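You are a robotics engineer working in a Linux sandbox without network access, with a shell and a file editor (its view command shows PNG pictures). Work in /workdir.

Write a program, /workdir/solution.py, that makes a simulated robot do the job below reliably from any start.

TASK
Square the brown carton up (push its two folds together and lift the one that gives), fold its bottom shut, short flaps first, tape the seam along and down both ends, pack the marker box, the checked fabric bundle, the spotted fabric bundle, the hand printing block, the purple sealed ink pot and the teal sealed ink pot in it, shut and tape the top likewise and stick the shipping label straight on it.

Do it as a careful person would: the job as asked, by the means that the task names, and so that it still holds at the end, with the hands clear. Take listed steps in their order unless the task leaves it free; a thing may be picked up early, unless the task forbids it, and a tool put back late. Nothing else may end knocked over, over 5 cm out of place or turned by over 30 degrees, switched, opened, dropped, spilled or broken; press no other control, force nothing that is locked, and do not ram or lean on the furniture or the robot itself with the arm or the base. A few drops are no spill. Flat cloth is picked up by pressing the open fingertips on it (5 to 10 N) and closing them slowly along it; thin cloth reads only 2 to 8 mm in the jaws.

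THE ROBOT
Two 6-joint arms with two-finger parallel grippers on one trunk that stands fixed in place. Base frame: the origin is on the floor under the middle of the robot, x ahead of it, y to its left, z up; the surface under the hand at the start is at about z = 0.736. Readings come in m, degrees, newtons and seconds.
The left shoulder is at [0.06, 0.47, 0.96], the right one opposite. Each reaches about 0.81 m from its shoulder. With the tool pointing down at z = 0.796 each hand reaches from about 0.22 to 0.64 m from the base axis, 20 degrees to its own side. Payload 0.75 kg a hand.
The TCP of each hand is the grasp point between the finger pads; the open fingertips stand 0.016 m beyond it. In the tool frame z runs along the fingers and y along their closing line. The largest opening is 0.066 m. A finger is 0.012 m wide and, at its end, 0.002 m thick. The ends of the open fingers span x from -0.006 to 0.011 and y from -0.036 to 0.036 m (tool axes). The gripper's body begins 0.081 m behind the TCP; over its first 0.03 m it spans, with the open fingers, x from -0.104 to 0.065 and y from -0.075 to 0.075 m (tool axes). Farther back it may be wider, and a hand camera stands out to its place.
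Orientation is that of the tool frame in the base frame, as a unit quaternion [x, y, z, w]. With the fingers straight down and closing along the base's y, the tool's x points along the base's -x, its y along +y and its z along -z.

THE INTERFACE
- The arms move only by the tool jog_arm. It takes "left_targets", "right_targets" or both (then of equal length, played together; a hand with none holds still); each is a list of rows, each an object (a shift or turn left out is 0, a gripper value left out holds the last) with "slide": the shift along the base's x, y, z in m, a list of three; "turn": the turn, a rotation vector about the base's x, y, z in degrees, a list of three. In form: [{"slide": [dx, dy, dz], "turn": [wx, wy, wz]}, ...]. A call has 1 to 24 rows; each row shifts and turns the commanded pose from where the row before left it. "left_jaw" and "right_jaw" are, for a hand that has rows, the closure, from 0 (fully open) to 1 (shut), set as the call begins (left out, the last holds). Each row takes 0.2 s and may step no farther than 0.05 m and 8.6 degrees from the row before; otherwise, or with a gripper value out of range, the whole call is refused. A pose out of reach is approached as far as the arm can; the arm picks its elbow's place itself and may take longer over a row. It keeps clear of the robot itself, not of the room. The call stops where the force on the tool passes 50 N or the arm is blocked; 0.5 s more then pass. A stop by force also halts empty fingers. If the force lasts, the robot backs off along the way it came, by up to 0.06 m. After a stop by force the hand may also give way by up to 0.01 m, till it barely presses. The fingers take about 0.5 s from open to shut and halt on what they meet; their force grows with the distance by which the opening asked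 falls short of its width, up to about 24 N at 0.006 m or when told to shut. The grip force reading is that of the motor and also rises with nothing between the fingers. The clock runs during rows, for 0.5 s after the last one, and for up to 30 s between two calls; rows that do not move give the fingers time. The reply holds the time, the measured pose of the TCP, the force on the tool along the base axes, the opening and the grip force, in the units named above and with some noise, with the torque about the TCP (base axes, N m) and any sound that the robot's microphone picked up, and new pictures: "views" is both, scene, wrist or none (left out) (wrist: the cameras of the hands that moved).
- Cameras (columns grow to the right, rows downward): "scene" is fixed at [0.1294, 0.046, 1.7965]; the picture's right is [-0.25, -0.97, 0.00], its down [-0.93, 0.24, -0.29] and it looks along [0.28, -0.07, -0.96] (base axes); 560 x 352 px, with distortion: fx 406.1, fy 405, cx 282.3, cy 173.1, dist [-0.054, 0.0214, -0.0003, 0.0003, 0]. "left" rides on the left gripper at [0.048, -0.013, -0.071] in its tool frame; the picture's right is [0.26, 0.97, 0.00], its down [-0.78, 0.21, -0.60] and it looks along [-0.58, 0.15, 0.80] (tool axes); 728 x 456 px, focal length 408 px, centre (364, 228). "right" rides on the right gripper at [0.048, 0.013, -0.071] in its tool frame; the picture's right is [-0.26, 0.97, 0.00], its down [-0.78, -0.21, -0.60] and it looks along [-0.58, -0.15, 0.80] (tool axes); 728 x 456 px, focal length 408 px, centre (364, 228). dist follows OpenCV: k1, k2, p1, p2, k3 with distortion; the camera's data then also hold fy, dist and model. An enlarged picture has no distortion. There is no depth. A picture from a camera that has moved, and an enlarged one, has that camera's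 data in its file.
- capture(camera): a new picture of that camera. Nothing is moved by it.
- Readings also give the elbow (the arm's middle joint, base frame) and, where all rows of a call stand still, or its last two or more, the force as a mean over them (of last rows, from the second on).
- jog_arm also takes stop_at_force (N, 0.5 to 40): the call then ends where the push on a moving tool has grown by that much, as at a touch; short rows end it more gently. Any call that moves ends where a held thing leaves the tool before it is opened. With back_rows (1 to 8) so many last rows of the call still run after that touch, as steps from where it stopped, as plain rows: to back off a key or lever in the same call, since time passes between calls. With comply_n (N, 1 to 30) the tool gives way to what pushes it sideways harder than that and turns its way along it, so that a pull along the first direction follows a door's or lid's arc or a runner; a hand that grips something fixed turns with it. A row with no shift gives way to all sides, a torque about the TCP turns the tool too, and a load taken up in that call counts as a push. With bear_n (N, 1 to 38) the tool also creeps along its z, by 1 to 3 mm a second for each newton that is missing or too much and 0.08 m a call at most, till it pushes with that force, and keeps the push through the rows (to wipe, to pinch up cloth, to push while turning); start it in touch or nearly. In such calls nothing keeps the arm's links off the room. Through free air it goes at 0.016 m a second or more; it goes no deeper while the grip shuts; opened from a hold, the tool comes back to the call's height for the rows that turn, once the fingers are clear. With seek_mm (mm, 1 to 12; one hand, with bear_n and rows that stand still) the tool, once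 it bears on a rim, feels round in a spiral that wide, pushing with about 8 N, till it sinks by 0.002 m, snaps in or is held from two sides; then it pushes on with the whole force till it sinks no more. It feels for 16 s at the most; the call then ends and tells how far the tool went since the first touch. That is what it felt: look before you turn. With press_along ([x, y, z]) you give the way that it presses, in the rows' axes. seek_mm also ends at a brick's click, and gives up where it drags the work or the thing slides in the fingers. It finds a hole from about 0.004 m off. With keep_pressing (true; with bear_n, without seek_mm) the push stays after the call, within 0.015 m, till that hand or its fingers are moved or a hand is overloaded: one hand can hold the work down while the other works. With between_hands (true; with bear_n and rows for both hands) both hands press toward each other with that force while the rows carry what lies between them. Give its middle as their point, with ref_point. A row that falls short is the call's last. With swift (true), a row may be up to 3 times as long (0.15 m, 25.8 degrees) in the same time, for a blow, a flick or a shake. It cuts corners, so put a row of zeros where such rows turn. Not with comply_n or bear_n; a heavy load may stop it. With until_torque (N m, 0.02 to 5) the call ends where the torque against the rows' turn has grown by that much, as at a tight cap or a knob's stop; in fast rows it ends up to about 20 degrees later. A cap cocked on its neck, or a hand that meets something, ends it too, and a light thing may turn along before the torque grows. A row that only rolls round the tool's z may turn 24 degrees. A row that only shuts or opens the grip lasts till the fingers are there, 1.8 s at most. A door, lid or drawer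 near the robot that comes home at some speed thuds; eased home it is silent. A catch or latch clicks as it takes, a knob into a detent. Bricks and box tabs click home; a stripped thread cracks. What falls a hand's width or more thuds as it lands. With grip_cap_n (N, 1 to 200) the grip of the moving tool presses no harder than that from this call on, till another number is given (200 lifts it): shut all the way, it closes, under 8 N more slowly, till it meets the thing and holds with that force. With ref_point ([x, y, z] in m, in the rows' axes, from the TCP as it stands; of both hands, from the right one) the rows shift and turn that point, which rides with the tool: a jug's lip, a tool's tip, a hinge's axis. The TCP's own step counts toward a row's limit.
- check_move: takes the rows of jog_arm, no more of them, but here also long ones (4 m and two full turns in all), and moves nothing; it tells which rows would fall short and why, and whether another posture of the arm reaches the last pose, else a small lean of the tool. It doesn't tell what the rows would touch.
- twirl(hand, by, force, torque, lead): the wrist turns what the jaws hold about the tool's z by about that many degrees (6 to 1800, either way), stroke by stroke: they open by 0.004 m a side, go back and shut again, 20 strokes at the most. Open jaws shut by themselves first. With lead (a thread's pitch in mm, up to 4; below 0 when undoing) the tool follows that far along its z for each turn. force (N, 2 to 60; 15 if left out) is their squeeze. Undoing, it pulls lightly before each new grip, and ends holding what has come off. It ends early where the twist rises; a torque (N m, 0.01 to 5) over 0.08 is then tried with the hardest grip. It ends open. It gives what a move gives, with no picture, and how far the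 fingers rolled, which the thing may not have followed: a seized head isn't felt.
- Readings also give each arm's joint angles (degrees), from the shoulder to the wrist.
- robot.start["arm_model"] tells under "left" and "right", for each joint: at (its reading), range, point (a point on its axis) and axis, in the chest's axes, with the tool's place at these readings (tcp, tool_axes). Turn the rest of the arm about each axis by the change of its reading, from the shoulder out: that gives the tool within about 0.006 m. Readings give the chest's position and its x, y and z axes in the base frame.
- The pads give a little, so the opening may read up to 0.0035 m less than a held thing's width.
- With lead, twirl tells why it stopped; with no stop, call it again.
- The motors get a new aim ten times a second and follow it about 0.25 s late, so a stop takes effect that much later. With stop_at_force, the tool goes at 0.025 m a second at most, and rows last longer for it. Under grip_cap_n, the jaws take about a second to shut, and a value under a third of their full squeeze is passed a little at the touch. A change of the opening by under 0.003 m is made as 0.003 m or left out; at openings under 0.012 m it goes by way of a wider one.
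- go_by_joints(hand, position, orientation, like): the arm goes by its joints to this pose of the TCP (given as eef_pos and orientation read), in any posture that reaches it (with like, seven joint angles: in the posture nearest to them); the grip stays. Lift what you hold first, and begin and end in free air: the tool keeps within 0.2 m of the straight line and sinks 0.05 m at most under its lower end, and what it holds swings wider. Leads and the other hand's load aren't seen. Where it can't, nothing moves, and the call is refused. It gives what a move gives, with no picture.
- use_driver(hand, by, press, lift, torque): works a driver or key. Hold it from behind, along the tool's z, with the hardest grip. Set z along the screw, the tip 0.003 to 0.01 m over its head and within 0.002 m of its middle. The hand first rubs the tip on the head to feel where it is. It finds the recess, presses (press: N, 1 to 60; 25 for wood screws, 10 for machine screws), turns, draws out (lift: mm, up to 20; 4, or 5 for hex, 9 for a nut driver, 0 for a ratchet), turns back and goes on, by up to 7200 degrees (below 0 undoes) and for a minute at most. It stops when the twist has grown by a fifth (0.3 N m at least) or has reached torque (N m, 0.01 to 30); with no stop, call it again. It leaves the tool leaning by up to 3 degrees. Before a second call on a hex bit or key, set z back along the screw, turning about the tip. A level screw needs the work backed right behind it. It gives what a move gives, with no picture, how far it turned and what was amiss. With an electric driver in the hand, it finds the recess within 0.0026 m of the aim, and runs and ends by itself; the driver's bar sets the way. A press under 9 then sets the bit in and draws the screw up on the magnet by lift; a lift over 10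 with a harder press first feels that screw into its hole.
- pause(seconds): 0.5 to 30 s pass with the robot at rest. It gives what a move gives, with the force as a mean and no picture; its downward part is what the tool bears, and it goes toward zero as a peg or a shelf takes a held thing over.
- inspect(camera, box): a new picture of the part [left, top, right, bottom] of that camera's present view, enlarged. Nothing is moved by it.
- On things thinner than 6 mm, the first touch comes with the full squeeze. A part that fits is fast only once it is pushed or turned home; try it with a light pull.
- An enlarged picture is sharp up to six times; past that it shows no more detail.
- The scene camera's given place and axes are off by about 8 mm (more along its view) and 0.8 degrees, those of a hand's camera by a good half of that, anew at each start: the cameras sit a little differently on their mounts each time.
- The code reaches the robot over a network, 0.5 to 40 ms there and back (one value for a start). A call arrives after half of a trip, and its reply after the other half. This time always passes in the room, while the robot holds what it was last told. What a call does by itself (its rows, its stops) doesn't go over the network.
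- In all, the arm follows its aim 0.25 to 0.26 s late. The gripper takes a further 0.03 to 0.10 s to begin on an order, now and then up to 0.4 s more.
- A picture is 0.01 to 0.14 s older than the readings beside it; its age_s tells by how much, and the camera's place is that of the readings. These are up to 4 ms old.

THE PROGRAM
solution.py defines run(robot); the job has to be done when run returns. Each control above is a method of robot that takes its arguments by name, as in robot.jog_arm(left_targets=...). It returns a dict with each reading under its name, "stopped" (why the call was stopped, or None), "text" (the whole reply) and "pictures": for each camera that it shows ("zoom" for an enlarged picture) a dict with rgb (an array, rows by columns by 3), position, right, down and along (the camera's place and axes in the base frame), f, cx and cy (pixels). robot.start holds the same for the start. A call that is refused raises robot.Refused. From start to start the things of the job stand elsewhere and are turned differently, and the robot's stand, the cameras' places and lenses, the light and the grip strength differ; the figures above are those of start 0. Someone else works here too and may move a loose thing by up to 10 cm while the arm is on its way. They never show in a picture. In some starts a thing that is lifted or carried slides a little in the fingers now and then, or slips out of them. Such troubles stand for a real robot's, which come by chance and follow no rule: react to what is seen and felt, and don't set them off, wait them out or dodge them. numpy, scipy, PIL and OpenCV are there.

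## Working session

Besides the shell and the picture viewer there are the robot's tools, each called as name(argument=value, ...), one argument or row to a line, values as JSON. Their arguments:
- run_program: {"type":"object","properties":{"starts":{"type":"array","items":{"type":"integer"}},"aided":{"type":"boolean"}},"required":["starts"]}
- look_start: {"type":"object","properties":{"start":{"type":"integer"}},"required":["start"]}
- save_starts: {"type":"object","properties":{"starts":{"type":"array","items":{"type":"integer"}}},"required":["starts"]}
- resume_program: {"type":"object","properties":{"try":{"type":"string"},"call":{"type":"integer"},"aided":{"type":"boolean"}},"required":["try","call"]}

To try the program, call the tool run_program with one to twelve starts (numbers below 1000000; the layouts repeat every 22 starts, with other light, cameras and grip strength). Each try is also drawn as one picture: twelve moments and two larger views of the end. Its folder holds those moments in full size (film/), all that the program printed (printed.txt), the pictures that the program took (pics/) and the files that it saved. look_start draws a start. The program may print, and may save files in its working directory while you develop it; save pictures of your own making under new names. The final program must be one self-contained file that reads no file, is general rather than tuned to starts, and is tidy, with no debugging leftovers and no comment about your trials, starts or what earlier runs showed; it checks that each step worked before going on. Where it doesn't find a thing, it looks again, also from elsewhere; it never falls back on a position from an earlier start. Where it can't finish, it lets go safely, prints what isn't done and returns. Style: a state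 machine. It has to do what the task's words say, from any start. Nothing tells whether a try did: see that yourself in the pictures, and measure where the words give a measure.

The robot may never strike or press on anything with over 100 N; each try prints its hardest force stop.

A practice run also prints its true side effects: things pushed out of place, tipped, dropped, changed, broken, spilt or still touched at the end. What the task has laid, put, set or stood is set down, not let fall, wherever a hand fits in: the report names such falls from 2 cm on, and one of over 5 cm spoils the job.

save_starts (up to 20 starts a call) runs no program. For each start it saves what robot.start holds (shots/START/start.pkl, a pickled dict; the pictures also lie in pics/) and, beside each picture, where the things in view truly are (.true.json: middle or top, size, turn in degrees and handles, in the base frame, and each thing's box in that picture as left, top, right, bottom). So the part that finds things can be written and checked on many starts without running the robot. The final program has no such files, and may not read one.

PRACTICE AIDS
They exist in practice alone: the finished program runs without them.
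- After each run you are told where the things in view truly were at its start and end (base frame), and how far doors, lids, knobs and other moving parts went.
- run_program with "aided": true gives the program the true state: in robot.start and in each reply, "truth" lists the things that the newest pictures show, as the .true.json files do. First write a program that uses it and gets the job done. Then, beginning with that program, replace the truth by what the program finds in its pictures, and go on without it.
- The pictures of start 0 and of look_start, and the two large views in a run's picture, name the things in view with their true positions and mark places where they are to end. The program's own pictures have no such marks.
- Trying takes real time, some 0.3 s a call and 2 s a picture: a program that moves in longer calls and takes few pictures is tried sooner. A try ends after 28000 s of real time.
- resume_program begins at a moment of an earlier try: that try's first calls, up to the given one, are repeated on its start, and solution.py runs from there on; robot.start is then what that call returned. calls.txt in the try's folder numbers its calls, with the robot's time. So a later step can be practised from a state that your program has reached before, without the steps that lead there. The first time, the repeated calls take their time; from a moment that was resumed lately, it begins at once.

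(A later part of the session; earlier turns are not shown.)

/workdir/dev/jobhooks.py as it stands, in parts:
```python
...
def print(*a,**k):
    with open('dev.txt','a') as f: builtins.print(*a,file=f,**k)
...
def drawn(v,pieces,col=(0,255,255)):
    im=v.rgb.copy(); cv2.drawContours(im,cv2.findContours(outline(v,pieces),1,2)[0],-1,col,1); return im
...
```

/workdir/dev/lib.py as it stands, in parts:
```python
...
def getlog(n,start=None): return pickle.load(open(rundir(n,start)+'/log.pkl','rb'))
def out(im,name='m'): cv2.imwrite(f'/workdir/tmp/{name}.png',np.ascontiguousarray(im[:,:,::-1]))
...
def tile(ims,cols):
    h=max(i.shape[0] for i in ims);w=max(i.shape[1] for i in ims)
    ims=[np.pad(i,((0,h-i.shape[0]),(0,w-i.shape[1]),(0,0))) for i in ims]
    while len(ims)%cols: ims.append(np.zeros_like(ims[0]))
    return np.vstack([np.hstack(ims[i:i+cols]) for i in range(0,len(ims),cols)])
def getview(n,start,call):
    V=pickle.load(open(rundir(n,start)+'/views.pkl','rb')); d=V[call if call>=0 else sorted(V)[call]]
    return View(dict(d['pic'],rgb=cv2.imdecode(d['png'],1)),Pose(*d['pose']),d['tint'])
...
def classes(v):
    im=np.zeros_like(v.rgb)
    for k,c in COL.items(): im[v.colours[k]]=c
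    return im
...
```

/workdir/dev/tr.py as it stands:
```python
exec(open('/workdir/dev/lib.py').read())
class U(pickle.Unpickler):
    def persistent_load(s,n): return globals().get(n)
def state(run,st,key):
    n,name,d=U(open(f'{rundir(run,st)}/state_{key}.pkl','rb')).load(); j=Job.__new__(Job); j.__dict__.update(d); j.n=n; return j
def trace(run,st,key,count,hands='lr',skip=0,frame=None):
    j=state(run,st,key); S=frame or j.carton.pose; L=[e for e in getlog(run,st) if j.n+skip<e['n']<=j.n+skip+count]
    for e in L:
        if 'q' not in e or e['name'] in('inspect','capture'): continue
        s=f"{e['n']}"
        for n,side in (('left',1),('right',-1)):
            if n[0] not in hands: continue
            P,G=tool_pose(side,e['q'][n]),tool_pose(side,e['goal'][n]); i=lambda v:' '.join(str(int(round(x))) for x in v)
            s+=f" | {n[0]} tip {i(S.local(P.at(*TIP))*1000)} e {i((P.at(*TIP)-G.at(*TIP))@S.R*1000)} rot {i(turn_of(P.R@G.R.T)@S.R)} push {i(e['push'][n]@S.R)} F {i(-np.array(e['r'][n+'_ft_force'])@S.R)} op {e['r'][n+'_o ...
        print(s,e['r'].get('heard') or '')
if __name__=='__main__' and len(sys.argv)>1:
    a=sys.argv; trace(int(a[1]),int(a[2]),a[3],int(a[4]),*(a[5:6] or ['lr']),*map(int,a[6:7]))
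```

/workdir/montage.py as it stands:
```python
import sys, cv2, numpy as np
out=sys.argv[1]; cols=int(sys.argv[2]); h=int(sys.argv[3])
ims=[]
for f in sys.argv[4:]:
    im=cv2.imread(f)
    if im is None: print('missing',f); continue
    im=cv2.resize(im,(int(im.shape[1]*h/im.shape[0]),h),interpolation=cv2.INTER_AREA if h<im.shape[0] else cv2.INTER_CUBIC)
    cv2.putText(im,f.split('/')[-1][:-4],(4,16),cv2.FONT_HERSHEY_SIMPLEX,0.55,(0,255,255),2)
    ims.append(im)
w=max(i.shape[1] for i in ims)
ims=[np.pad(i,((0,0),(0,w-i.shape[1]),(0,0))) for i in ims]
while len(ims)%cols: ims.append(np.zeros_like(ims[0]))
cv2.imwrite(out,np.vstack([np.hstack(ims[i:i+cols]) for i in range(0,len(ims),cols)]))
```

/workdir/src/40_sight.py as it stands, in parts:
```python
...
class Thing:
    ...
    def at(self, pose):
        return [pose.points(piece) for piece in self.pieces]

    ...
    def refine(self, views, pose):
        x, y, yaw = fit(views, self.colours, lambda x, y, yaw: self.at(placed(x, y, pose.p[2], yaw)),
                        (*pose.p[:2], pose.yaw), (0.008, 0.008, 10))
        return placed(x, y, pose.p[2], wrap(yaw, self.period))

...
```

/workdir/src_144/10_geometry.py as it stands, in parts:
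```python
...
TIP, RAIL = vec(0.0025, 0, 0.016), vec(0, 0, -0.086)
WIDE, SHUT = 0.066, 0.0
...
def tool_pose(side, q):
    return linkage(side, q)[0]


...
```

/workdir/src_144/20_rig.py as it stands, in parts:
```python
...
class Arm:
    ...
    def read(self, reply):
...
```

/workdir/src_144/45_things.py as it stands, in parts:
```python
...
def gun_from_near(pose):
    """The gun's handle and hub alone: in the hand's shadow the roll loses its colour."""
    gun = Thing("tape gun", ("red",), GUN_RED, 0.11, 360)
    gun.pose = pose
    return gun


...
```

```bash
cd /workdir; ls runs/151_start58 runs/151_start58/pics | head -100; cat tmp/v1.py; cat runs/151_start58/*.txt | grep -i -E "gun" | tail -12 | cut -c1-250; cat tmp/cv.py 2>/dev/null | head -50
```

```text
runs/151_start58:
calls.txt
dev.txt
film
film.png
log.pkl
pics
printed.txt
s243_fold_back.png
s305_fold_back1.png
s401_fold_back2.png
s483_fold_back3.png
s506_give_up.png
solution.py
state_carry_over.pkl
state_crease_walls.pkl
state_end.pkl
state_fold_back.pkl
state_fold_back1.pkl
state_fold_back2.pkl
state_fold_back3.pkl
state_fold_front.pkl
state_fold_front1.pkl
state_fold_front2.pkl
state_fold_front3.pkl
state_fold_left.pkl
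state_fold_right.pkl
state_get_ready.pkl
state_give_up.pkl
state_line_up.pkl
state_line_up1.pkl
state_retake_back_flap.pkl
state_retake_back_flap1.pkl
state_retake_back_flap2.pkl
state_review_flaps.pkl
state_review_flaps1.pkl
state_review_flaps2.pkl
state_review_flaps3.pkl
state_review_tube.pkl
state_square_up.pkl
state_square_up1.pkl
state_stand_up.pkl
state_take_gun.pkl
state_take_gun1.pkl
state_take_gun2.pkl
state_take_gun3.pkl
state_take_stock.pkl
views.pkl

runs/151_start58/pics:
000_left.json
000_left.png
000_right.json
000_right.png
000_scene.json
000_scene.png
005_left.json
005_left.png
005_right.json
005_right.png
007_left.json
007_left.png
007_right.json
007_right.png
010_left.json
010_left.png
010_right.json
010_right.png
012_left.json
012_left.png
012_right.json
012_right.png
015_left.json
015_left.png
015_right.json
015_right.png
017_left.json
017_left.png
017_right.json
017_right.png
020_left.json
020_left.png
020_right.json
020_right.png
024_left.json
024_left.png
024_right.json
024_right.png
026_left.json
026_left.png
026_right.json
026_right.png
029_left.json
029_left.png
029_right.json
029_right.png
032_left.json
032_left.png
032_right.json
032_right.png
exec(open('/workdir/dev/cv.py').read())
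fs=[]
for x in sys.argv[3:]:
    run,st,n=map(int,x.split('_')); V=pickle.load(open(f'/workdir/runs/{run}_start{st}/views.pkl','rb')); n=min(k for k in V if k>=n)
    cv2.imwrite(f'/workdir/tmp/v_{st}_{n}.png',getview(run,st,n).rgb[:,:,::-1]); fs.append(f'/workdir/tmp/v_{st}_{n}.png')
import os; os.system(f'python3 /workdir/montage.py /workdir/tmp/m.png {sys.argv[1]} {sys.argv[2]} '+' '.join(fs))
== 305 take_gun t=466 k=0.55
take_gun: the tape gun has been moved
== 323 take_gun1 t=495 k=0.55
take_gun: the tape gun has been moved
== 401 take_gun2 t=620 k=0.56
take_gun: the tape gun has been moved
== 483 take_gun3 t=749 k=0.55
take_gun: the tape gun has been moved
```

```bash
cd /workdir; python3 - <<'E'
import pickle
V=pickle.load(open('runs/151_start58/views.pkl','rb')); print([k for k in V if 300<k<335])
E
python3 tmp/v1.py 2 456 151_58_305 151_58_312; grep -n "red\|tape g" dev/jobhooks.py | head; grep -n "class View" -A60 src/20_rig.py | head -100
```

```text
[304, 305, 306, 307, 313, 323, 324, 325, 330]
101:            if d['cam']=='right': print('   red',round(View(dict(d['pic'],rgb=cv2.imdecode(d['png'],1)),None,d['tint']).painted('red').mean(),2))
103:        super().see_gun_in_hand(); t=truth('red tape gun')
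107:        ts=[t for t in truths() if t['name'][-7:]==thing.name[-7:]]; t=min(ts,key=lambda t:norm(t['centre']-p.p),default=None); off=vec(-0.1415,0.0505,0)*(thing.name=='tape gun')
145:            BASE[0],name,d=_U(open(f'/workdir/runs/{RESUME[0]}/state_{RESUME[1]}.pkl','rb')).load(); d.setdefault('levered',name in ('carry_over','fold_front','fold_back')); d['gun'].pieces=tape_gun().pieces; job.__dict__.update(d)
11:class View:
12-    """A picture, the pose of its camera (axes: right, down, along), how the table looks to that camera, and the
13-    pieces of the arms that may be in the way."""
14-
15-    def __init__(self, picture, pose, tint=None, arms=()):
16-        self.rgb, self.pose, self.tint, self.arms = picture["rgb"], pose, tint, list(arms)
17-        self.f = vec(picture["f"], picture.get("fy") or picture["f"])
18-        self.centre = vec(picture["cx"], picture["cy"]) - 0.5
19-        self.dist = picture.get("dist")
20-
21-    def project(self, points):
22-        d = self.pose.local(points)
23-        xy = d[..., :2] / np.maximum(d[..., 2:], 1e-3)
24-        if self.dist is not None:
25-            r2 = (xy ** 2).sum(-1, keepdims=True)
26-            xy = xy * (1 + r2 * (self.dist[0] + r2 * self.dist[1]))
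27-        return self.centre + self.f * xy
28-
29-    def rays(self, pixels):
30-        xy = (np.asarray(pixels, float) - self.centre) / self.f
31-        if self.dist is not None:
32-            r2 = (xy ** 2).sum(-1, keepdims=True)
33-            xy = xy / (1 + r2 * (self.dist[0] + r2 * self.dist[1]))
34-        return np.concatenate([xy, np.ones_like(xy[..., :1])], -1) @ self.pose.R.T
35-
36-    def at_height(self, pixels, z):
37-        rays = self.rays(pixels)
38-        return self.pose.p + rays * ((z - self.pose.p[2]) / rays[..., 2:])
39-
40-    def shows(self, pixels, border=2):
41-        rows, columns = self.rgb.shape[:2]
42-        return ((pixels >= border) & (pixels <= vec(columns, rows) - 1 - border)).all(-1)
43-
44-    @cached_property
45-    def shades(self):
46-        """Each pixel's two colour numbers and its log brightness."""
47-        red, green, blue = cv2.split(np.log(cv2.GaussianBlur(np.float32(self.rgb), (0, 0), 0.8) + 4))
48-        return np.dstack([red - green, blue - green, green])
49-
50-    def shades_at(self, points):
51-        columns, rows = np.int32(np.clip(self.project(points), 0, vec(*self.rgb.shape[1::-1]) - 1)).T
52-        return self.shades[rows, columns]
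53-
54-    @cached_property
55-    def colours(self):
56-        shades = self.shades - self.tint
57-        nearest = np.argmin([((shades[..., :2] - colour) ** 2).sum(-1) for colour in PALETTE.values()], axis=0)
58-        colours = {name: nearest == index for index, name in enumerate(PALETTE)}
59-        colours["table"] &= shades[..., 2] > -0.8
60-        paper = np.uint8(colours["grey"] & (shades[..., 2] > 0))
61-        colours["white"] = cv2.morphologyEx(paper, cv2.MORPH_CLOSE, np.ones((7, 7), np.uint8)) > 0
62-        return colours
63-
64-    def painted(self, *names):
65-        return np.any([self.colours[name] for name in names], axis=0)
66-
67-    def evidence(self, colours):
68-        return np.float32(self.painted(*colours)) - np.float32(self.painted("table"))
69-
70-
71-def stated_pose(picture):
```

View /workdir/tmp/m.png

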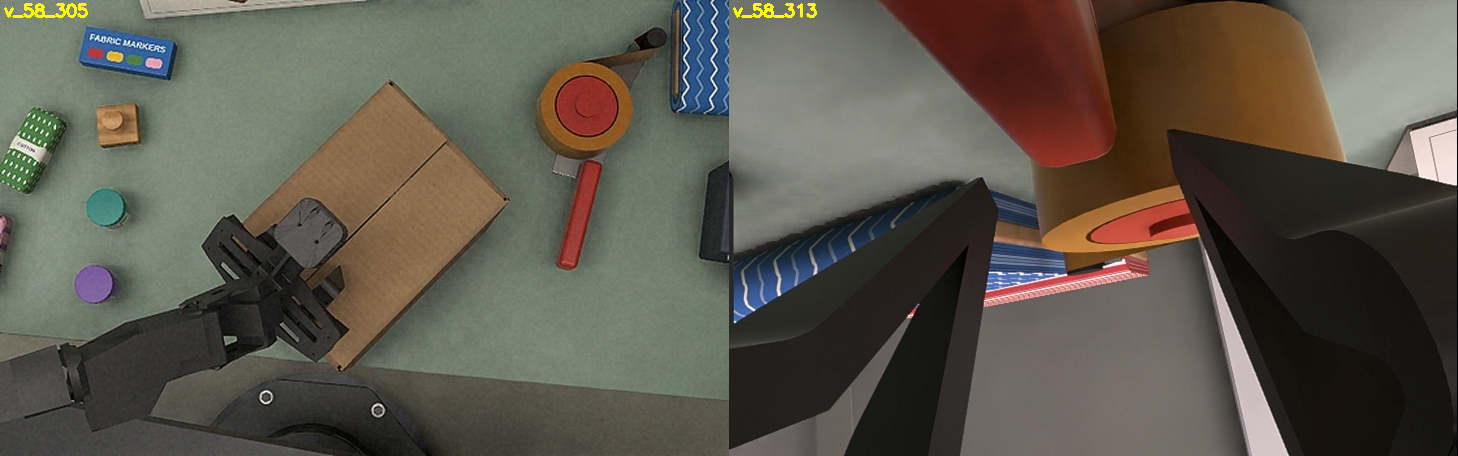

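```bash
cd /workdir; cat dev/tr.py | head -70; cat > tmp/h1.py <<'E'
exec(open('/workdir/dev/cv.py').read())
j=state(151,58,'review_flaps1'); v=getview(151,58,313)
g=gun_from_near(j.gun.pose)
p=g.refine([v],g.pose)
out(tile([drawn(v,g.at(g.pose)),drawn(v,g.at(p)),classes(v)],2))
E
python3 tmp/h1.py
```

```text
exec(open('/workdir/dev/lib.py').read())
class U(pickle.Unpickler):
    def persistent_load(s,n): return globals().get(n)
def state(run,st,key):
    n,name,d=U(open(f'{rundir(run,st)}/state_{key}.pkl','rb')).load(); j=Job.__new__(Job); j.__dict__.update(d); j.n=n; return j
def trace(run,st,key,count,hands='lr',skip=0,frame=None):
    j=state(run,st,key); S=frame or j.carton.pose; L=[e for e in getlog(run,st) if j.n+skip<e['n']<=j.n+skip+count]
    for e in L:
        if 'q' not in e or e['name'] in('inspect','capture'): continue
        s=f"{e['n']}"
        for n,side in (('left',1),('right',-1)):
            if n[0] not in hands: continue
            P,G=tool_pose(side,e['q'][n]),tool_pose(side,e['goal'][n]); i=lambda v:' '.join(str(int(round(x))) for x in v)
            s+=f" | {n[0]} tip {i(S.local(P.at(*TIP))*1000)} e {i((P.at(*TIP)-G.at(*TIP))@S.R*1000)} rot {i(turn_of(P.R@G.R.T)@S.R)} push {i(e['push'][n]@S.R)} F {i(-np.array(e['r'][n+'_ft_force'])@S.R)} op {e['r'][n+'_opening']*1000:.1f}"
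        print(s,e['r'].get('heard') or '')
if __name__=='__main__' and len(sys.argv)>1:
    a=sys.argv; trace(int(a[1]),int(a[2]),a[3],int(a[4]),*(a[5:6] or ['lr']),*map(int,a[6:7]))
```

```bash
cd /workdir; cat dev/lib.py; ls -t tmp/*.png | head -2
```

```text
import glob as _g
exec(''.join(open(f).read() for f in sorted(_g.glob('/workdir/src/*.py'))))
import json,pickle,glob,os,sys,time
np.set_printoptions(precision=4,suppress=True,linewidth=200)
def rundir(n,start=None): return glob.glob(f'/workdir/runs/{int(n):03d}_start{"*" if start is None else start}')[0]
def getlog(n,start=None): return pickle.load(open(rundir(n,start)+'/log.pkl','rb'))
def out(im,name='m'): cv2.imwrite(f'/workdir/tmp/{name}.png',np.ascontiguousarray(im[:,:,::-1]))
def loadpic(f):
    f=f[:-4] if f.endswith('.png') else f
    p=json.load(open(f+'.json'))
    p={k:(np.array(v) if isinstance(v,list) else v) for k,v in p.items()}
    p['rgb']=cv2.imread(f+'.png')[:,:,::-1].copy()
    return p
def tile(ims,cols):
    h=max(i.shape[0] for i in ims);w=max(i.shape[1] for i in ims)
    ims=[np.pad(i,((0,h-i.shape[0]),(0,w-i.shape[1]),(0,0))) for i in ims]
    while len(ims)%cols: ims.append(np.zeros_like(ims[0]))
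    return np.vstack([np.hstack(ims[i:i+cols]) for i in range(0,len(ims),cols)])
def getview(n,start,call):
    V=pickle.load(open(rundir(n,start)+'/views.pkl','rb')); d=V[call if call>=0 else sorted(V)[call]]
    return View(dict(d['pic'],rgb=cv2.imdecode(d['png'],1)),Pose(*d['pose']),d['tint'])
COL=dict(table=(0,90,0),grey=(90,90,90),card=(200,140,60),tape=(255,200,0),red=(255,0,0),blue=(0,0,255),teal=(0,200,200),purple=(160,0,255),pink=(255,120,200),green=(0,255,0),lilac=(200,180,255),white=(255,255,255))
def classes(v):
    im=np.zeros_like(v.rgb)
    for k,c in COL.items(): im[v.colours[k]]=c
    return im
def drawn(v,pieces,col=(0,255,255),im=None):
    im=v.rgb.copy() if im is None else im
    cv2.drawContours(im,cv2.findContours(outline(v,pieces),1,2)[0],-1,col,1); return im
tmp/m.png
tmp/v_58_313.png
```

View /workdir/tmp/m.png

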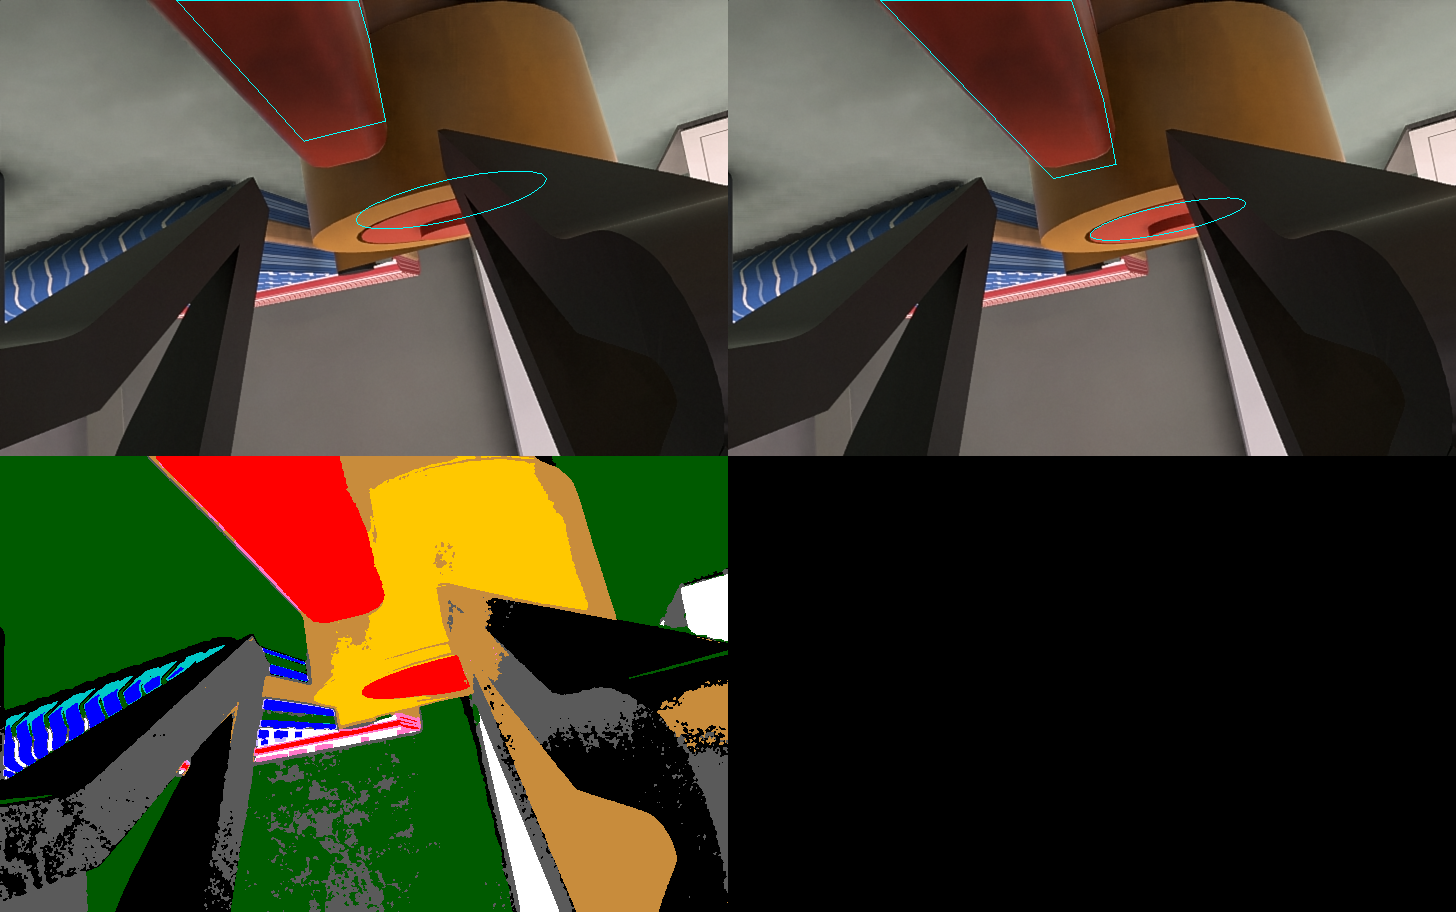

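```bash
cd /workdir; cat > tmp/h2.py <<'E'
exec(open('/workdir/dev/cv.py').read())
run,st,a,b=map(int,sys.argv[1:5])
for e in getlog(run,st):
    if a<=e['n']<=b and 'q' in e and e['name'] not in('inspect','capture'):
        s=f"{e['n']} {e['name'][:4]}"
        for n,side in (('left',1),('right',-1)):
            P,G=tool_pose(side,e['q'][n]),tool_pose(side,e['goal'][n]); pp=TIP+side*WIDE/2*Y
            s+=f" | {np.round(P.at(*pp),4)} goal z {G.at(*pp)[2]:.4f} F {np.round(e['r'][n+'_ft_force'])}"
        print(s)
E
python3 tmp/h2.py 151 58 62 72; python3 tmp/h2.py 151 58 102 116; sed -n 71,352p src/20_rig.py
```

```text
63 jog_ | [0.297  0.1622 0.7415] goal z 0.7424 F [ 1. -1.  4.] | [ 0.3768 -0.2561  0.7478] goal z 0.7468 F [1. 0. 4.]
64 jog_ | [0.2971 0.1605 0.7413] goal z 0.7424 F [ 6. -7. -7.] | [ 0.3772 -0.2575  0.7455] goal z 0.7468 F [3. 3. 2.]
65 jog_ | [0.2958 0.1612 0.7422] goal z 0.7424 F [ 4. -6. -8.] | [ 0.3781 -0.2565  0.7469] goal z 0.7468 F [ 1.  1. -6.]
66 jog_ | [0.2944 0.1629 0.73  ] goal z 0.7274 F [-4.  5. 12.] | [ 0.3792 -0.2558  0.7305] goal z 0.7274 F [-7. -5. 10.]
67 jog_ | [0.2948 0.1629 0.73  ] goal z 0.7249 F [-7. 10. 24.] | [ 0.3794 -0.2559  0.7303] goal z 0.7249 F [-6. -5. 16.]
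68 jog_ | [0.2954 0.162  0.7331] goal z 0.7330 F [ 3. -6. -8.] | [ 0.3805 -0.2551  0.7384] goal z 0.7377 F [ 7.  4. -8.]
69 jog_ | [0.2965 0.1549 0.7315] goal z 0.7320 F [-6.  8.  3.] | [ 0.3767 -0.2499  0.737 ] goal z 0.7367 F [-7. -4.  4.]
70 jog_ | [0.2962 0.1516 0.7326] goal z 0.7320 F [-5.  7.  2.] | [ 0.3728 -0.2422  0.7379] goal z 0.7367 F [-6. -5.  3.]
71 jog_ | [0.27   0.1847 0.7328] goal z 0.7320 F [ 6. -6. -8.] | [ 0.271  -0.2157  0.7395] goal z 0.7367 F [ 7.  5. -7.]
72 jog_ | [0.2683 0.1951 0.736 ] goal z 0.7350 F [ 4. -5. -8.] | [ 0.2704 -0.2259  0.7394] goal z 0.7397 F [ 5.  6. -9.]
103 jog_ | [0.2625 0.2022 0.7419] goal z 0.7420 F [ 2. -2.  3.] | [ 0.2727 -0.2245  0.7445] goal z 0.7467 F [1. 1. 4.]
104 jog_ | [0.2628 0.2024 0.7417] goal z 0.7420 F [ 2. -2.  3.] | [ 0.2716 -0.2243  0.7458] goal z 0.7467 F [-1. -0. -8.]
105 jog_ | [0.2628 0.2024 0.7417] goal z 0.7420 F [ 2. -2.  5.] | [ 0.2735 -0.2233  0.7472] goal z 0.7467 F [-1. -1. -8.]
106 jog_ | [0.2616 0.2039 0.7304] goal z 0.7270 F [-2.  6. 18.] | [ 0.2768 -0.2231  0.729 ] goal z 0.7273 F [-2. -2.  5.]
107 jog_ | [0.2618 0.204  0.7304] goal z 0.7245 F [-7. 14. 31.] | [ 0.2771 -0.2226  0.728 ] goal z 0.7248 F [-0. -2.  6.]
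108 jog_ | [0.2618 0.204  0.7303] goal z 0.7245 F [-8. 14. 30.] | [ 0.2766 -0.223   0.7248] goal z 0.7223 F [-2. -2.  6.]
109 jog_ | [0.2619 0.204  0.7303] goal z 0.7245 F [-7. 13. 32.] | [ 0.2771 -0.2223  0.7241] goal z 0.7198 F [-2. -2.  8.]
110 jog_ | [0.2622 0.2033 0.7326] goal z 0.7334 F [ 1. -2. -9.] | [ 0.2758 -0.2228  0.7336] goal z 0.7315 F [ 5.  6. -9.]
111 jog_ | [0.2638 0.1959 0.7326] goal z 0.7324 F [-4.  6.  3.] | [ 0.273  -0.2165  0.7323] goal z 0.7305 F [-5. -6.  2.]
112 jog_ | [0.2623 0.1895 0.7343] goal z 0.7324 F [-5.  7.  4.] | [ 0.2712 -0.212   0.733 ] goal z 0.7305 F [-4. -5.  1.]
113 jog_ | [0.2592 0.1861 0.7344] goal z 0.7324 F [-2.  4.  3.] | [ 0.2605 -0.214   0.7335] goal z 0.7305 F [ 6.  7. -7.]
114 jog_ | [0.2605 0.1966 0.7357] goal z 0.7354 F [ 4. -7. -8.] | [ 0.2599 -0.2261  0.7342] goal z 0.7335 F [ 4.  6. -9.]
115 jog_ | [0.3499 0.1969 0.7358] goal z 0.7364 F [-7.  6.  2.] | [ 0.3494 -0.2281  0.7351] goal z 0.7345 F [-6. -6.  4.]
116 jog_ | [0.3509 0.1957 0.7327] goal z 0.7324 F [-4.  4.  5.] | [ 0.35   -0.2283  0.7309] goal z 0.7305 F [-6. -5.  4.]
def stated_pose(picture):
    u, _, vt = np.linalg.svd(np.column_stack([picture["right"], picture["down"], picture["along"]]))
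    return Pose(np.array(picture["position"], float), u @ vt)


def scene_camera(stated, error):
    return Pose(stated.p + error[:3], turned(error[3:]) @ stated.R)


def hand_camera(side, q, stated, error):
    """Where a hand's camera truly is; `error` holds the joints' zero errors and the shift and turn of its mount."""
    on_tool = tool_pose(side, q).inverse().then(stated)
    return tool_pose(side, q + error[:6]).then(Pose(on_tool.p + error[6:9], turned(error[9:]) @ on_tool.R))


# -------------------------------------------------------------------- arms

class Arm:
    """One arm: its readings, corrected to true poses, and what it has been told."""

    SAG = vec(0, 0.22, -0.17, 0, 0, 0), vec(0, 0.146, 0.162, 0.69, 0.16, 0.66)
    FRICTION = vec(0.1, 0.2, 0.16, 0.1, 0.2, 0.19), vec(0, 0.083, 0.079, 0.2, 0.064, 0)
    STIFFNESS = vec(73, 220, 260, 57, 100, 9.5)

    def __init__(self, name, side):
        self.name, self.side = name, side
        self.error = np.zeros(12)
        self.push_point, self.jaw, self.parked = TIP, WIDE, READY
        self.reading = self.read_q = self.opening = self.tint = self.table = None
        self.aim = self.goal_q = self.push = self.twist = self.trim = self.strain = self.driven = None

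    def read(self, reply):
        name = self.name
        self.reading = Pose(np.array(reply[name + "_eef_pos"], float),
                            Rotation.from_quat(reply[name + "_orientation"]).as_matrix())
        coarse = np.delete(reply[name + "_joint angles"], 2)
        fine = joints_for(self.side, self.reading, coarse)[0]
        self.read_q = fine if abs(coarse[4]) > 8 else np.r_[fine[:3], coarse[3:]]
        self.opening = reply[name + "_opening"]

    @property
    def q(self):
        return self.read_q + self.error[:6]

    @property
    def pose(self):
        return tool_pose(self.side, self.q)

    @property
    def goal(self):
        return tool_pose(self.side, self.goal_q)

    @property
    def holds(self):
        return self.jaw == SHUT and self.opening > 0.0012

    def rest(self):
        """Take note that the robot now aims at the pose where the arm stands."""
        self.aim, self.goal_q = self.reading, self.q
        self.strain = np.zeros(6)
        self.relax()

    def relax(self, push=(0, 0, 0)):
        """From the next move on, press with nothing but the given force."""
        self.push, self.twist, self.trim, self.driven = vec(*push), np.zeros(3), np.zeros(6), np.zeros(6)

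    def correct(self, gain):
        """Trim the aim by what the joints now miss their goal."""
        miss = self.goal_q - self.q
        wanting = np.abs(miss) > vec(0.06, 0.08, 0.08, 0.25, 0.2, 0.4)
        self.trim = np.clip(self.trim + gain * miss * wanting, -3, 3)
        self.driven = np.where(wanting, np.sign(miss), self.driven)

    def levers(self, q):
        tool, axes, points = linkage(self.side, q)
        return np.cross(axes, tool.at(*self.push_point) - points)

    def lag(self):
        return self.goal.at(*self.push_point) - self.pose.at(*self.push_point)

    def give(self, direction):
        """How far the hand yields along a direction for each newton."""
        return float(((self.levers(self.goal_q) @ direction) ** 2 / self.STIFFNESS).sum())

    def aims(self, track):
        """The poses to command so that the joints follow a track in spite of sag, friction and the push wanted."""
        torques = self.levers(track[-1]) @ self.push + linkage(self.side, track[-1])[1] @ self.twist
        strains = np.linspace(self.strain, self.trim + np.degrees(torques / self.STIFFNESS), len(track) + 1)
        aims = []
        for q, strain in zip(track, strains[1:]):
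            self.driven = np.clip(self.driven + (q - self.goal_q) / 0.1, -1, 1)
            self.goal_q, self.strain = q, strain
            load = weight_torques(self.side, q)
            lead = (self.FRICTION[0] + self.FRICTION[1] * np.abs(load)) * self.driven - self.SAG[0] - self.SAG[1] * load
            aims.append(tool_pose(self.side, q - self.error[:6] + lead + strain))
        return aims

    def row_to(self, aim):
        row = {"slide": (aim.p - self.aim.p).tolist(), "turn": turn_of(aim.R @ self.aim.R.T).tolist()}
        self.aim = aim
        return row


def steps_between(a, b, slide, turn):
    return math.ceil(max(norm(b.p - a.p) / slide, norm(turn_of(b.R @ a.R.T)) / turn, 1e-9))


def subdivided(paths, slide, turn):
    """Paths of equal length, given from their starts, in steps that are small enough and keep time."""
    steps = {arm: [] for arm in paths}
    for leg in range(1, len(next(iter(paths.values())))):
        count = max(steps_between(path[leg - 1], path[leg], slide, turn) for path in paths.values())
        for arm, path in paths.items():
            steps[arm] += [path[leg - 1].toward(path[leg], step / count) for step in range(1, count + 1)]
    return steps


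def evened(tracks, most=7):
    """Joint tracks of equal length, given from their starts, with more steps where a joint would turn fast."""
    jumps = np.max([np.abs(np.diff(track, axis=0)).max(1) for track in tracks.values()], axis=0)
    return {arm: [q for a, b, jump in zip(track, track[1:], jumps) for q in np.linspace(a, b, int(jump / most) + 2)[1:]]
            for arm, track in tracks.items()}


class Rig:
    """The robot, moved and seen in true coordinates."""

    ROW_TIME, MAX_ROWS, MAX_SLIDE, MAX_TURN = 0.2, 24, 0.049, 8.5

    def __init__(self, robot):
        self.robot = robot
        self.left, self.right = self.arms = Arm("left", 1), Arm("right", -1)
        self.scene_error, self.scene_tint = np.zeros(6), None
        self.scene_picture = robot.start["pictures"]["scene"]
        self.reply, self.sounds, self.longest_slide = None, Counter(), self.MAX_SLIDE
        self.note(robot.start)
        view = self.view_of(self.scene_picture)
        for arm in self.arms:
            arm.rest()
            if hidden(view, [WORKING_PLACE], arm_pieces(arm.side, READY)) > 0.2:
                arm.parked = FOLDED

    def note(self, reply):
        self.sounds.update((reply.get("heard") or "").split(", "))
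        if "left_eef_pos" in reply:
            self.reply = reply
            for arm in self.arms:
                arm.read(reply)

    def call(self, control, **arguments):
        try:
            reply = getattr(self.robot, control)(**arguments)
        except self.robot.Refused as refusal:
            raise Trouble(f"{control} was refused: {refusal}") from refusal
        self.note(reply)
        return reply

    def drive(self, arms, control, **arguments):
        """A call that moves arms. If it fails, they are left aiming at where they stand; after a stop, both are,
        and the next moves are gentle."""
        try:
            reply = self.call(control, **arguments)
            if reply["stopped"]:
                arms, self.longest_slide = self.arms, 0.007
                raise Trouble(reply["stopped"])
            if "out of reach" in reply["text"]:
                raise Trouble("a pose was out of reach")
        except Trouble:
            for arm in arms:
                arm.rest()
            raise

    def go_by_joints(self, arm, q):
        """Go to a posture through free air; afterwards the robot's aim is known exactly."""
        arm.aim = arm.aims([q])[0]
        self.drive([arm], "go_by_joints", hand=arm.name, position=arm.aim.p.tolist(), like=np.insert(q, 2, 0).tolist(),
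                   orientation=Rotation.from_matrix(arm.aim.R).as_quat().tolist())

    def cross(self, arm, track, **options):
        """Play a joint track in free air; where the wrist passes through straight, only going by joints works."""
        track = np.vstack([arm.goal_q, track])
        bend = track[:, 4] * np.sign(track[-1, 4])
        if bend.min() < 0:
            before = max(np.flatnonzero(bend < -12), default=0)
            after = min(np.flatnonzero(bend > 12), default=len(track) - 1)
            self.play({arm: track[:before + 1]}, **options)
            self.go_by_joints(arm, track[after])
            track = track[after:]
        self.play({arm: track}, **options)

    def play(self, tracks, jaws=None, **options):
        """Play joint tracks of equal length, a row for each entry; `jaws` gives openings."""
        for arm in tracks.keys() & (jaws or {}):
            arm.jaw, options[arm.name + "_jaw"] = jaws[arm], 1 - jaws[arm] / WIDE
        aims = subdivided({arm: [arm.aim] + arm.aims(track) for arm, track in tracks.items()},
                          self.longest_slide, self.MAX_TURN)
        self.longest_slide = min(1.2 * self.longest_slide, self.MAX_SLIDE)
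        length = len(next(iter(aims.values())))
        for part in np.array_split(np.arange(length), math.ceil(length / self.MAX_ROWS)):
            rows = {arm.name + "_targets": [arm.row_to(aims[arm][i]) for i in part] for arm in tracks}
            self.drive(tracks, "jog_arm", **rows, **options)

    def pace(self, speed):
        """The shift and the turn of a row at a speed."""
        return speed * self.ROW_TIME, float(np.clip(speed * self.ROW_TIME * 230, 2, 7))

    def move(self, paths, speed=0.15, **options):
        """Take each hand straight to a pose, or through a list of poses; all hands keep step."""
        paths = {arm: [arm.goal] + ([path] if isinstance(path, Pose) else list(path)) for arm, path in paths.items()}
        tracks = {arm: [arm.goal_q] for arm in paths}
        for arm, poses in subdivided(paths, *self.pace(speed)).items():
            for pose in poses:
                q, margin = joints_for(arm.side, pose, tracks[arm][-1])
                if margin < 0:
                    raise Trouble(f"the {arm.name} hand cannot reach {np.round(pose.p, 2)}")
                tracks[arm].append(q)
        self.play(evened(tracks), **options)

    def swing(self, postures, speed=0.2, **options):
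        """Take each arm to a posture by even turns of its joints."""
        rows = 1
        for arm, q in postures.items():
            if (q < JOINT_RANGE[:, 0]).any() or (q > JOINT_RANGE[:, 1]).any() or q[2] < 20:
                raise Trouble(f"the {arm.name} arm cannot take the posture {np.round(q)}")
            if arm.goal_q[1] < -60 and q is not READY:
                self.swing({arm: READY})
            if q[4] * arm.goal_q[4] < 0:
                straight = arm.goal_q + (q - arm.goal_q) * arm.goal_q[4] / (arm.goal_q[4] - q[4])
                bent = vec(0, 0, 0, 0, math.copysign(12, q[4]), 0)
                self.swing({arm: straight - bent}, speed, **options)
                self.go_by_joints(arm, straight + bent)
            way = {arm: [tool_pose(arm.side, q) for q in np.linspace(arm.goal_q, q, 3)]}
            rows = max(rows, len(subdivided(way, *self.pace(speed))[arm]), math.ceil(np.abs(q - arm.goal_q).max() / 8))
        self.play({arm: np.linspace(arm.goal_q, q, rows + 1)[1:] for arm, q in postures.items()}, **options)

    def park(self, *arms):
        """Take arms out of the way, and out of the scene camera's sight."""
        for arm in arms:
            arm.relax()
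        self.swing(dict.fromkeys(arms, READY))
        for arm in arms:
            if (arm.parked != READY).any():
                self.swing({arm: arm.parked})

    def hold(self, *arms, rows=1, **options):
        self.play({arm: [arm.goal_q] * rows for arm in arms}, **options)

    def grip(self, openings, **options):
        self.hold(*openings, rows=3, jaws=openings, **options)

    def settle(self, *arms, within=0.0012, tries=3, gain=0.85):
        """Trim the aim of hands that stand in free air until they are where they were sent."""
        for _ in range(tries):
            off = [arm for arm in arms if norm(arm.lag()) > within]
            if not off:
                return
            for arm in off:
                arm.correct(gain)
            self.hold(*off)

    def view_of(self, picture, arm=None):
        stated = stated_pose(picture)
        others = [piece for other in self.arms if other is not arm for piece in arm_pieces(other.side, other.q)]
        if arm is None:
            return View(picture, scene_camera(stated, self.scene_error), self.scene_tint, others)
        own = [arm.pose.points(finger) for finger in fingers(arm.opening)]
        return View(picture, hand_camera(arm.side, arm.read_q, stated, arm.error), arm.tint, others + own)

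    def look(self, arm):
        return self.view_of(self.call("capture", camera=arm.name)["pictures"][arm.name], arm)

    def enlarge(self, centre, radius):
        """The scene camera's picture of what lies within a radius of a point, as the robot gives it."""
        whole = self.view_of(self.scene_picture)
        size = vec(*whole.rgb.shape[1::-1])
        half = np.minimum(whole.f[0] * radius / norm(centre - whole.pose.p) * size / size[1], size / 2)
        middle = np.clip(whole.project(centre), half, size - half)
        box = [int(round(v)) for v in (*(middle - half), *(middle + half))]
        return self.call("inspect", camera="scene", box=box)["pictures"]["zoom"]

    def overlook(self, centre, radius):
        return self.view_of(self.enlarge(centre, radius))
```

```bash
cd /workdir; cat dev/ed.py; cat src/50_carton.py; cut -c1-200 runs/151_start1037/dev.txt | sed -n 1,24p
```

```text
def sub(p,a,b,count=1):
    p='/workdir/'+p if '/' in p else [f for f in __import__('glob').glob('/workdir/src/*.py') if p in f][0]
    s=open(p).read(); assert a in s,('missing',a[:70]); assert count!=1 or s.count(a)==1,('many',a[:70]); open(p,'w').write(s.replace(a,b))
def span(p,a,b,new):
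    p='/workdir/'+p if '/' in p else [f for f in __import__('glob').glob('/workdir/src/*.py') if p in f][0]
    s=open(p).read(); i=s.index(a); j=s.index(b,i) if b else len(s); open(p,'w').write(s[:i]+new+s[j:])


# -------------------------------------------------------------- the carton
# Its frame has the origin in the middle of the end that it stands on, x toward the back wall, y along the seam
# toward the left wall and z up the walls. `corner` is the angle between its walls: 2 when flat, 90 when square.

HALF_LONG, HALF_WIDE, WALL, FLAP, BOARD = 0.12, 0.085, 0.101, 0.0855, 0.0035
TUBE = WALL + 2 * FLAP
STRADDLE, LEVERED = 55, 46
SEAM = np.arange(-0.11, 0.111, 0.02)
CARD = ("card", "tape")
LEFT, RIGHT, BACK, FRONT = range(4)
OPEN_FLAPS, SHUT_FLAPS = (0,) * 4, (90,) * 4


def lying(x, y, table, yaw, corner):
    """The frame of a carton that lies on its front wall, its middle over (x, y) and its bottom toward the robot."""
    away = heading(yaw)
    return Pose(vec(x, y, table + BOARD + HALF_WIDE * sin(corner)) + away * TUBE / 2,
                np.column_stack([UP, np.cross(UP, away), -away]))


class Flap:
    """One of the four upper flaps; its fold is 0 when it stands in line with its wall and 90 when it is shut."""

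    def __init__(self, index, hinge, inward, up, half_length):
        self.index, self.hinge, self.inward, self.up, self.half_length = index, hinge, inward, up, half_length
        self.axis = np.cross(up, inward)

    def outward(self, fold):
        return self.up * sin(fold) - self.inward * cos(fold)

    def point(self, fold, radius, along):
        """A point of its outer face."""
        return (self.hinge + self.axis * along + radius * (self.up * cos(fold) + self.inward * sin(fold))
                + BOARD * self.outward(fold))

    def sheet(self, fold, length):
        outer = [self.point(fold, radius, along) for radius in (0, length) for along in (-self.half_length, self.half_length)]
        return np.vstack([outer, outer - BOARD * self.outward(fold)])

    def torque(self, fold):
        """About what it takes to crease it (N m)."""
        return np.interp(fold, [0, 5, 22, 55, 75, 90], [0, 1.8, 3.2, 3.9, 3.9, 3.2]) * self.half_length


class Carton(namedtuple("Carton", "pose corner upright")):
    """The carton as it was last seen; it is upright once it stands on its shut bottom."""

    @property
    def rim(self):
        return WALL + (BOARD if self.upright else FLAP)

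    @property
    def lid(self):
        """The frame in the middle of the shut flaps' upper face."""
        return self.pose.moved((self.rim + 0.0015) * UP)

    def end(self, side):
        """The frame in the middle of an end wall's upper edge, with y down that wall."""
        return self.lid.then(Pose(side * (HALF_LONG + BOARD) * Y, rot(X, -90)))

    def before_end(self, side):
        """A hand's pose from which its camera sees the end wall on its side."""
        x, way = (0.05, -120) if side > 0 else (-0.09, 45)
        return self.lid.then(tip_at(vec(x, 0.2 * side, 0.01), pitched(heading(way), 15)))

    @property
    def middle(self):
        return self.pose.at(0, 0, (self.rim + FLAP) / 2)

    @property
    def square(self):
        return abs(self.corner - 90) < 11

    def contains(self, point):
        return (np.abs(self.pose.local(point)[:2]) < (HALF_WIDE, HALF_LONG)).all()

    def sheared(self, corner):
        """The carton as it would stand at another corner angle while its back wall is held."""
        shift = HALF_WIDE * (heading(self.corner - 90) - heading(corner - 90))
        return Carton(self.pose.moved(self.pose.R @ shift), corner, self.upright)

    @property
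    def flaps(self):
        across = heading(self.corner - 90)
        ends = [(sign * HALF_LONG * Y - BOARD * UP, -sign * heading(self.corner), HALF_WIDE) for sign in (1, -1)]
        sides = [(sign * HALF_WIDE * across, -sign * X, HALF_LONG) for sign in (1, -1)]
        return [Flap(index, self.pose.at(*(hinge + self.rim * UP)), self.pose.R @ inward, self.pose.R[:, 2], half_length)
                for index, (hinge, inward, half_length) in enumerate(ends + sides)]

    def pinch(self, side):
        """The right hand's pose on the upright back (1) or front (-1) flap."""
        return self.lid.then(tip_at(vec(side * (HALF_WIDE + BOARD / 2), -0.04, FLAP - 0.035), pitched(Y, 36)))

    @property
    def front_pinch(self):
        """The left hand's pose on the front flap, with its camera upward."""
        flap = self.flaps[FRONT]
        return tip_at(flap.point(0, FLAP - 0.023, 0.025), self.pose.R @ frame(vec(0, -sin(48), -cos(48)), -X))

    def back_pinch(self, bend):
        """The right hand's pose on the back flap with its camera upward, and with that flap bent in."""
        hand = tip_at(vec(HALF_WIDE + BOARD / 2, -0.04, self.rim + FLAP - 0.04), frame(vec(0, sin(30), -cos(30)), X))
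        return self.pose.then(hand.swung(vec(HALF_WIDE, 0, self.rim), Y, -bend))

    def at_corners(self, side, pose, gap=0.0):
        """A hand's pose with its open jaws astride the back left or the front right edge, were the carton at a pose."""
        skew = 18 + 0.45 * pose.yaw
        way = -side * heading(90 - skew)
        between = side * (vec(HALF_WIDE + BOARD, HALF_LONG + BOARD, 0) - WIDE / 2 * heading(skew)) + 0.67 * self.rim * UP
        return pose.then(tip_at(between - 0.003 * way + side * gap * heading(60), pitched(way, 55)))

    def pieces(self, folds=OPEN_FLAPS):
        pieces = [flap.sheet(fold, FLAP) for flap, fold in zip(self.flaps, folds)]
        walls = [flap.sheet(0, -self.pose.local(flap.hinge)[2]) for flap in self.flaps]
        return pieces + ([np.vstack(walls)] if self.upright else walls)


def flat_carton(x, y, yaw, table):
    return [np.vstack(Carton(lying(x, y, table, yaw, 2), 2, False).pieces())]


def straddle(crease, yaw, corner, gap=0.0):
    """Tool poses (left, right) in which the open jaws straddle the two folds of a carton that rests on a crease."""
    left = heading(yaw + 90)
    front = atan2(HALF_WIDE * sin(corner), HALF_LONG + HALF_WIDE * cos(corner)) * np.interp(corner, [2, 20], [0, 1])
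    front += np.interp(corner, [70, 120], [0, 8])
    end = corner - front
    spread = np.interp(corner, [2, 45, 90], [12, 14, 25])
    poses = []
    for side, length, lower, upper in ((1, 2 * HALF_LONG, front, end), (-1, 2 * HALF_WIDE, end, front)):
        out, tilt = side * left, upper + spread
        fold = crease + length * (out * cos(lower) + UP * sin(lower))
        tip = fold + out * gap - UP * np.interp(corner, [18, 30], [0.0015 if side > 0 else 0.003, 0])
        axes = frame(-out * sin(tilt) - UP * cos(tilt), left * cos(tilt) - side * UP * sin(tilt))
        poses.append(tip_at(tip, axes, side * WIDE / 2))
    return poses


def standing_track(q, carton, end):
    """The right arm's joint track that turns the pinched carton to another frame, just clear of the table."""
    start, square = carton.sheared(90).pose, Carton(placed(0, 0, 0, 0), 90, carton.upright)
    corners = np.vstack(square.sheared(min(carton.corner + 16, 90)).pieces())
    middle, final, track = corners.mean(0), posture(-1, end.moved(0.012 * UP).then(square.back_pinch(-7))), []
    for done in np.linspace(0, 1, 37)[1:]:
        even = q + (final - q) * done
        held = square.back_pinch(np.interp(done, [0, 0.3, 1], [-18, -4, -7])).inverse()
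        wanted = start.at(*middle) * (1 - done) + end.at(*middle) * done
        wanted[2] = end.p[2] + np.interp(done, [0, 0.2, 0.5, 1], [0, 0, 0.018, 0.012])

        def miss(arm_joints):
            tube = tool_pose(-1, np.r_[arm_joints, even[3:]]).then(held)
            return np.r_[tube.at(*middle)[:2], tube.points(corners)[:, 2].min()] - wanted

        track.append(np.r_[optimize.least_squares(miss, even[:3]).x, even[3:]])
    return track


def touching(point, outward, axes, aside=0.0):
    """The tool pose in which the edge of a fingertip rests on a face at a point."""
    return tip_at(point + outward * (np.abs(outward @ axes) @ vec(0.006, 0.0012, 0)), axes, aside)


def tape_contrast(view, face, places):
    """How much a face's middle differs from the card on either side, at some places along its y."""
    def shade(y, low, high):
        points = [(side * x, y + along, 0) for side in (1, -1) for x in np.linspace(low, high, 6) for along in (-0.003, 0, 0.003)]
        return np.median(view.shades_at(face.points(points)), axis=0)

    return np.array([norm(shade(y, 0.004, 0.014) - shade(y, 0.042, 0.065)) for y in places])


def at_ends(side, pivot, gap=0.0):
    """A hand's pose with its shut fingers on an end wall; their ends only grip when they meet it nearly square."""
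    outward = side * Y
    return pivot.then(touching((HALF_LONG + BOARD + gap) * outward, outward, pitched(-outward, 83)))


class Stroke(namedtuple("Stroke", "arm flap radius along axes aside", defaults=[0.0])):
    """How a fingertip folds a flap: where it touches the flap, and how the hand is held."""

    def point(self, fold):
        return self.flap.point(fold, self.radius, self.along)

    def pose(self, fold, gap=0.0):
        outward = self.flap.outward(fold)
        return touching(self.point(fold) + gap * outward, outward, self.axes, self.aside)

    def force(self, fold):
        return self.flap.torque(fold) / self.radius
== 0 get_ready t=0 k=1.10
      card 0.97 hid 0.00 table 0.014   42  seen [ 0.573 -0.052] -12 th 2/None err [ 1. -3. -4.] 0.1 t0 
== 42 take_stock t=68 k=1.10
    checke hidden 0.29
    checke hidden 0.29
== 68 line_up t=83 k=1.10
      card 0.96 hid 0.00 table 0.017   69  seen [ 0.572 -0.05 ] -12 th 2/None err [ 1. -1. -1.] -0.1 t0 
    cc [ 1.   1.8 -0.1]
   table seen 0.7392 felt 0.7387 0.7412 edge 0.276 4
== 85 square_up t=108 k=1.10
      card 0.97 hid 0.00 table 0.009   109  seen [0.603 0.021] 1 th 23/None err [ 2. -3. -0.] -0.4 t0 
== 109 stand_up t=139 k=1.10
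    cc [0.1 0.9 0.2]
      card 0.75 hid 0.11 table 0.115   126  seen [0.431 0.002] -3 th 27/29 err [ 11. -34.  -7.] -0.8 t87 bb-6 bt-12
stand_up: the carton is not as it should be
== 126 review_tube t=165 k=1.10
      card 0.96 hid 0.00 table 0.012== 134 brace t=176 k=1.10
      card 0.96 hid 0.00 table 0.013   135  seen [0.438 0.034] -2 th 28/None err [ 2. -5. -1.] 0.1 t90 
brace: the right hand cannot reach [ 0.52 -0.05  1.04]
== 136 review_flaps t=183 k=1.10
== 143 brace1 t=193 k=1.10
      card 0.96 hid 0.00 table 0.013   144  seen [0.438 0.034] -2 th 28/None err [ 2. -5. -1.] 0.1 t90 
brace: the right hand cannot reach [ 0.52 -0.05  1.04]
== 145 review_flaps1 t=198 k=1.10
```

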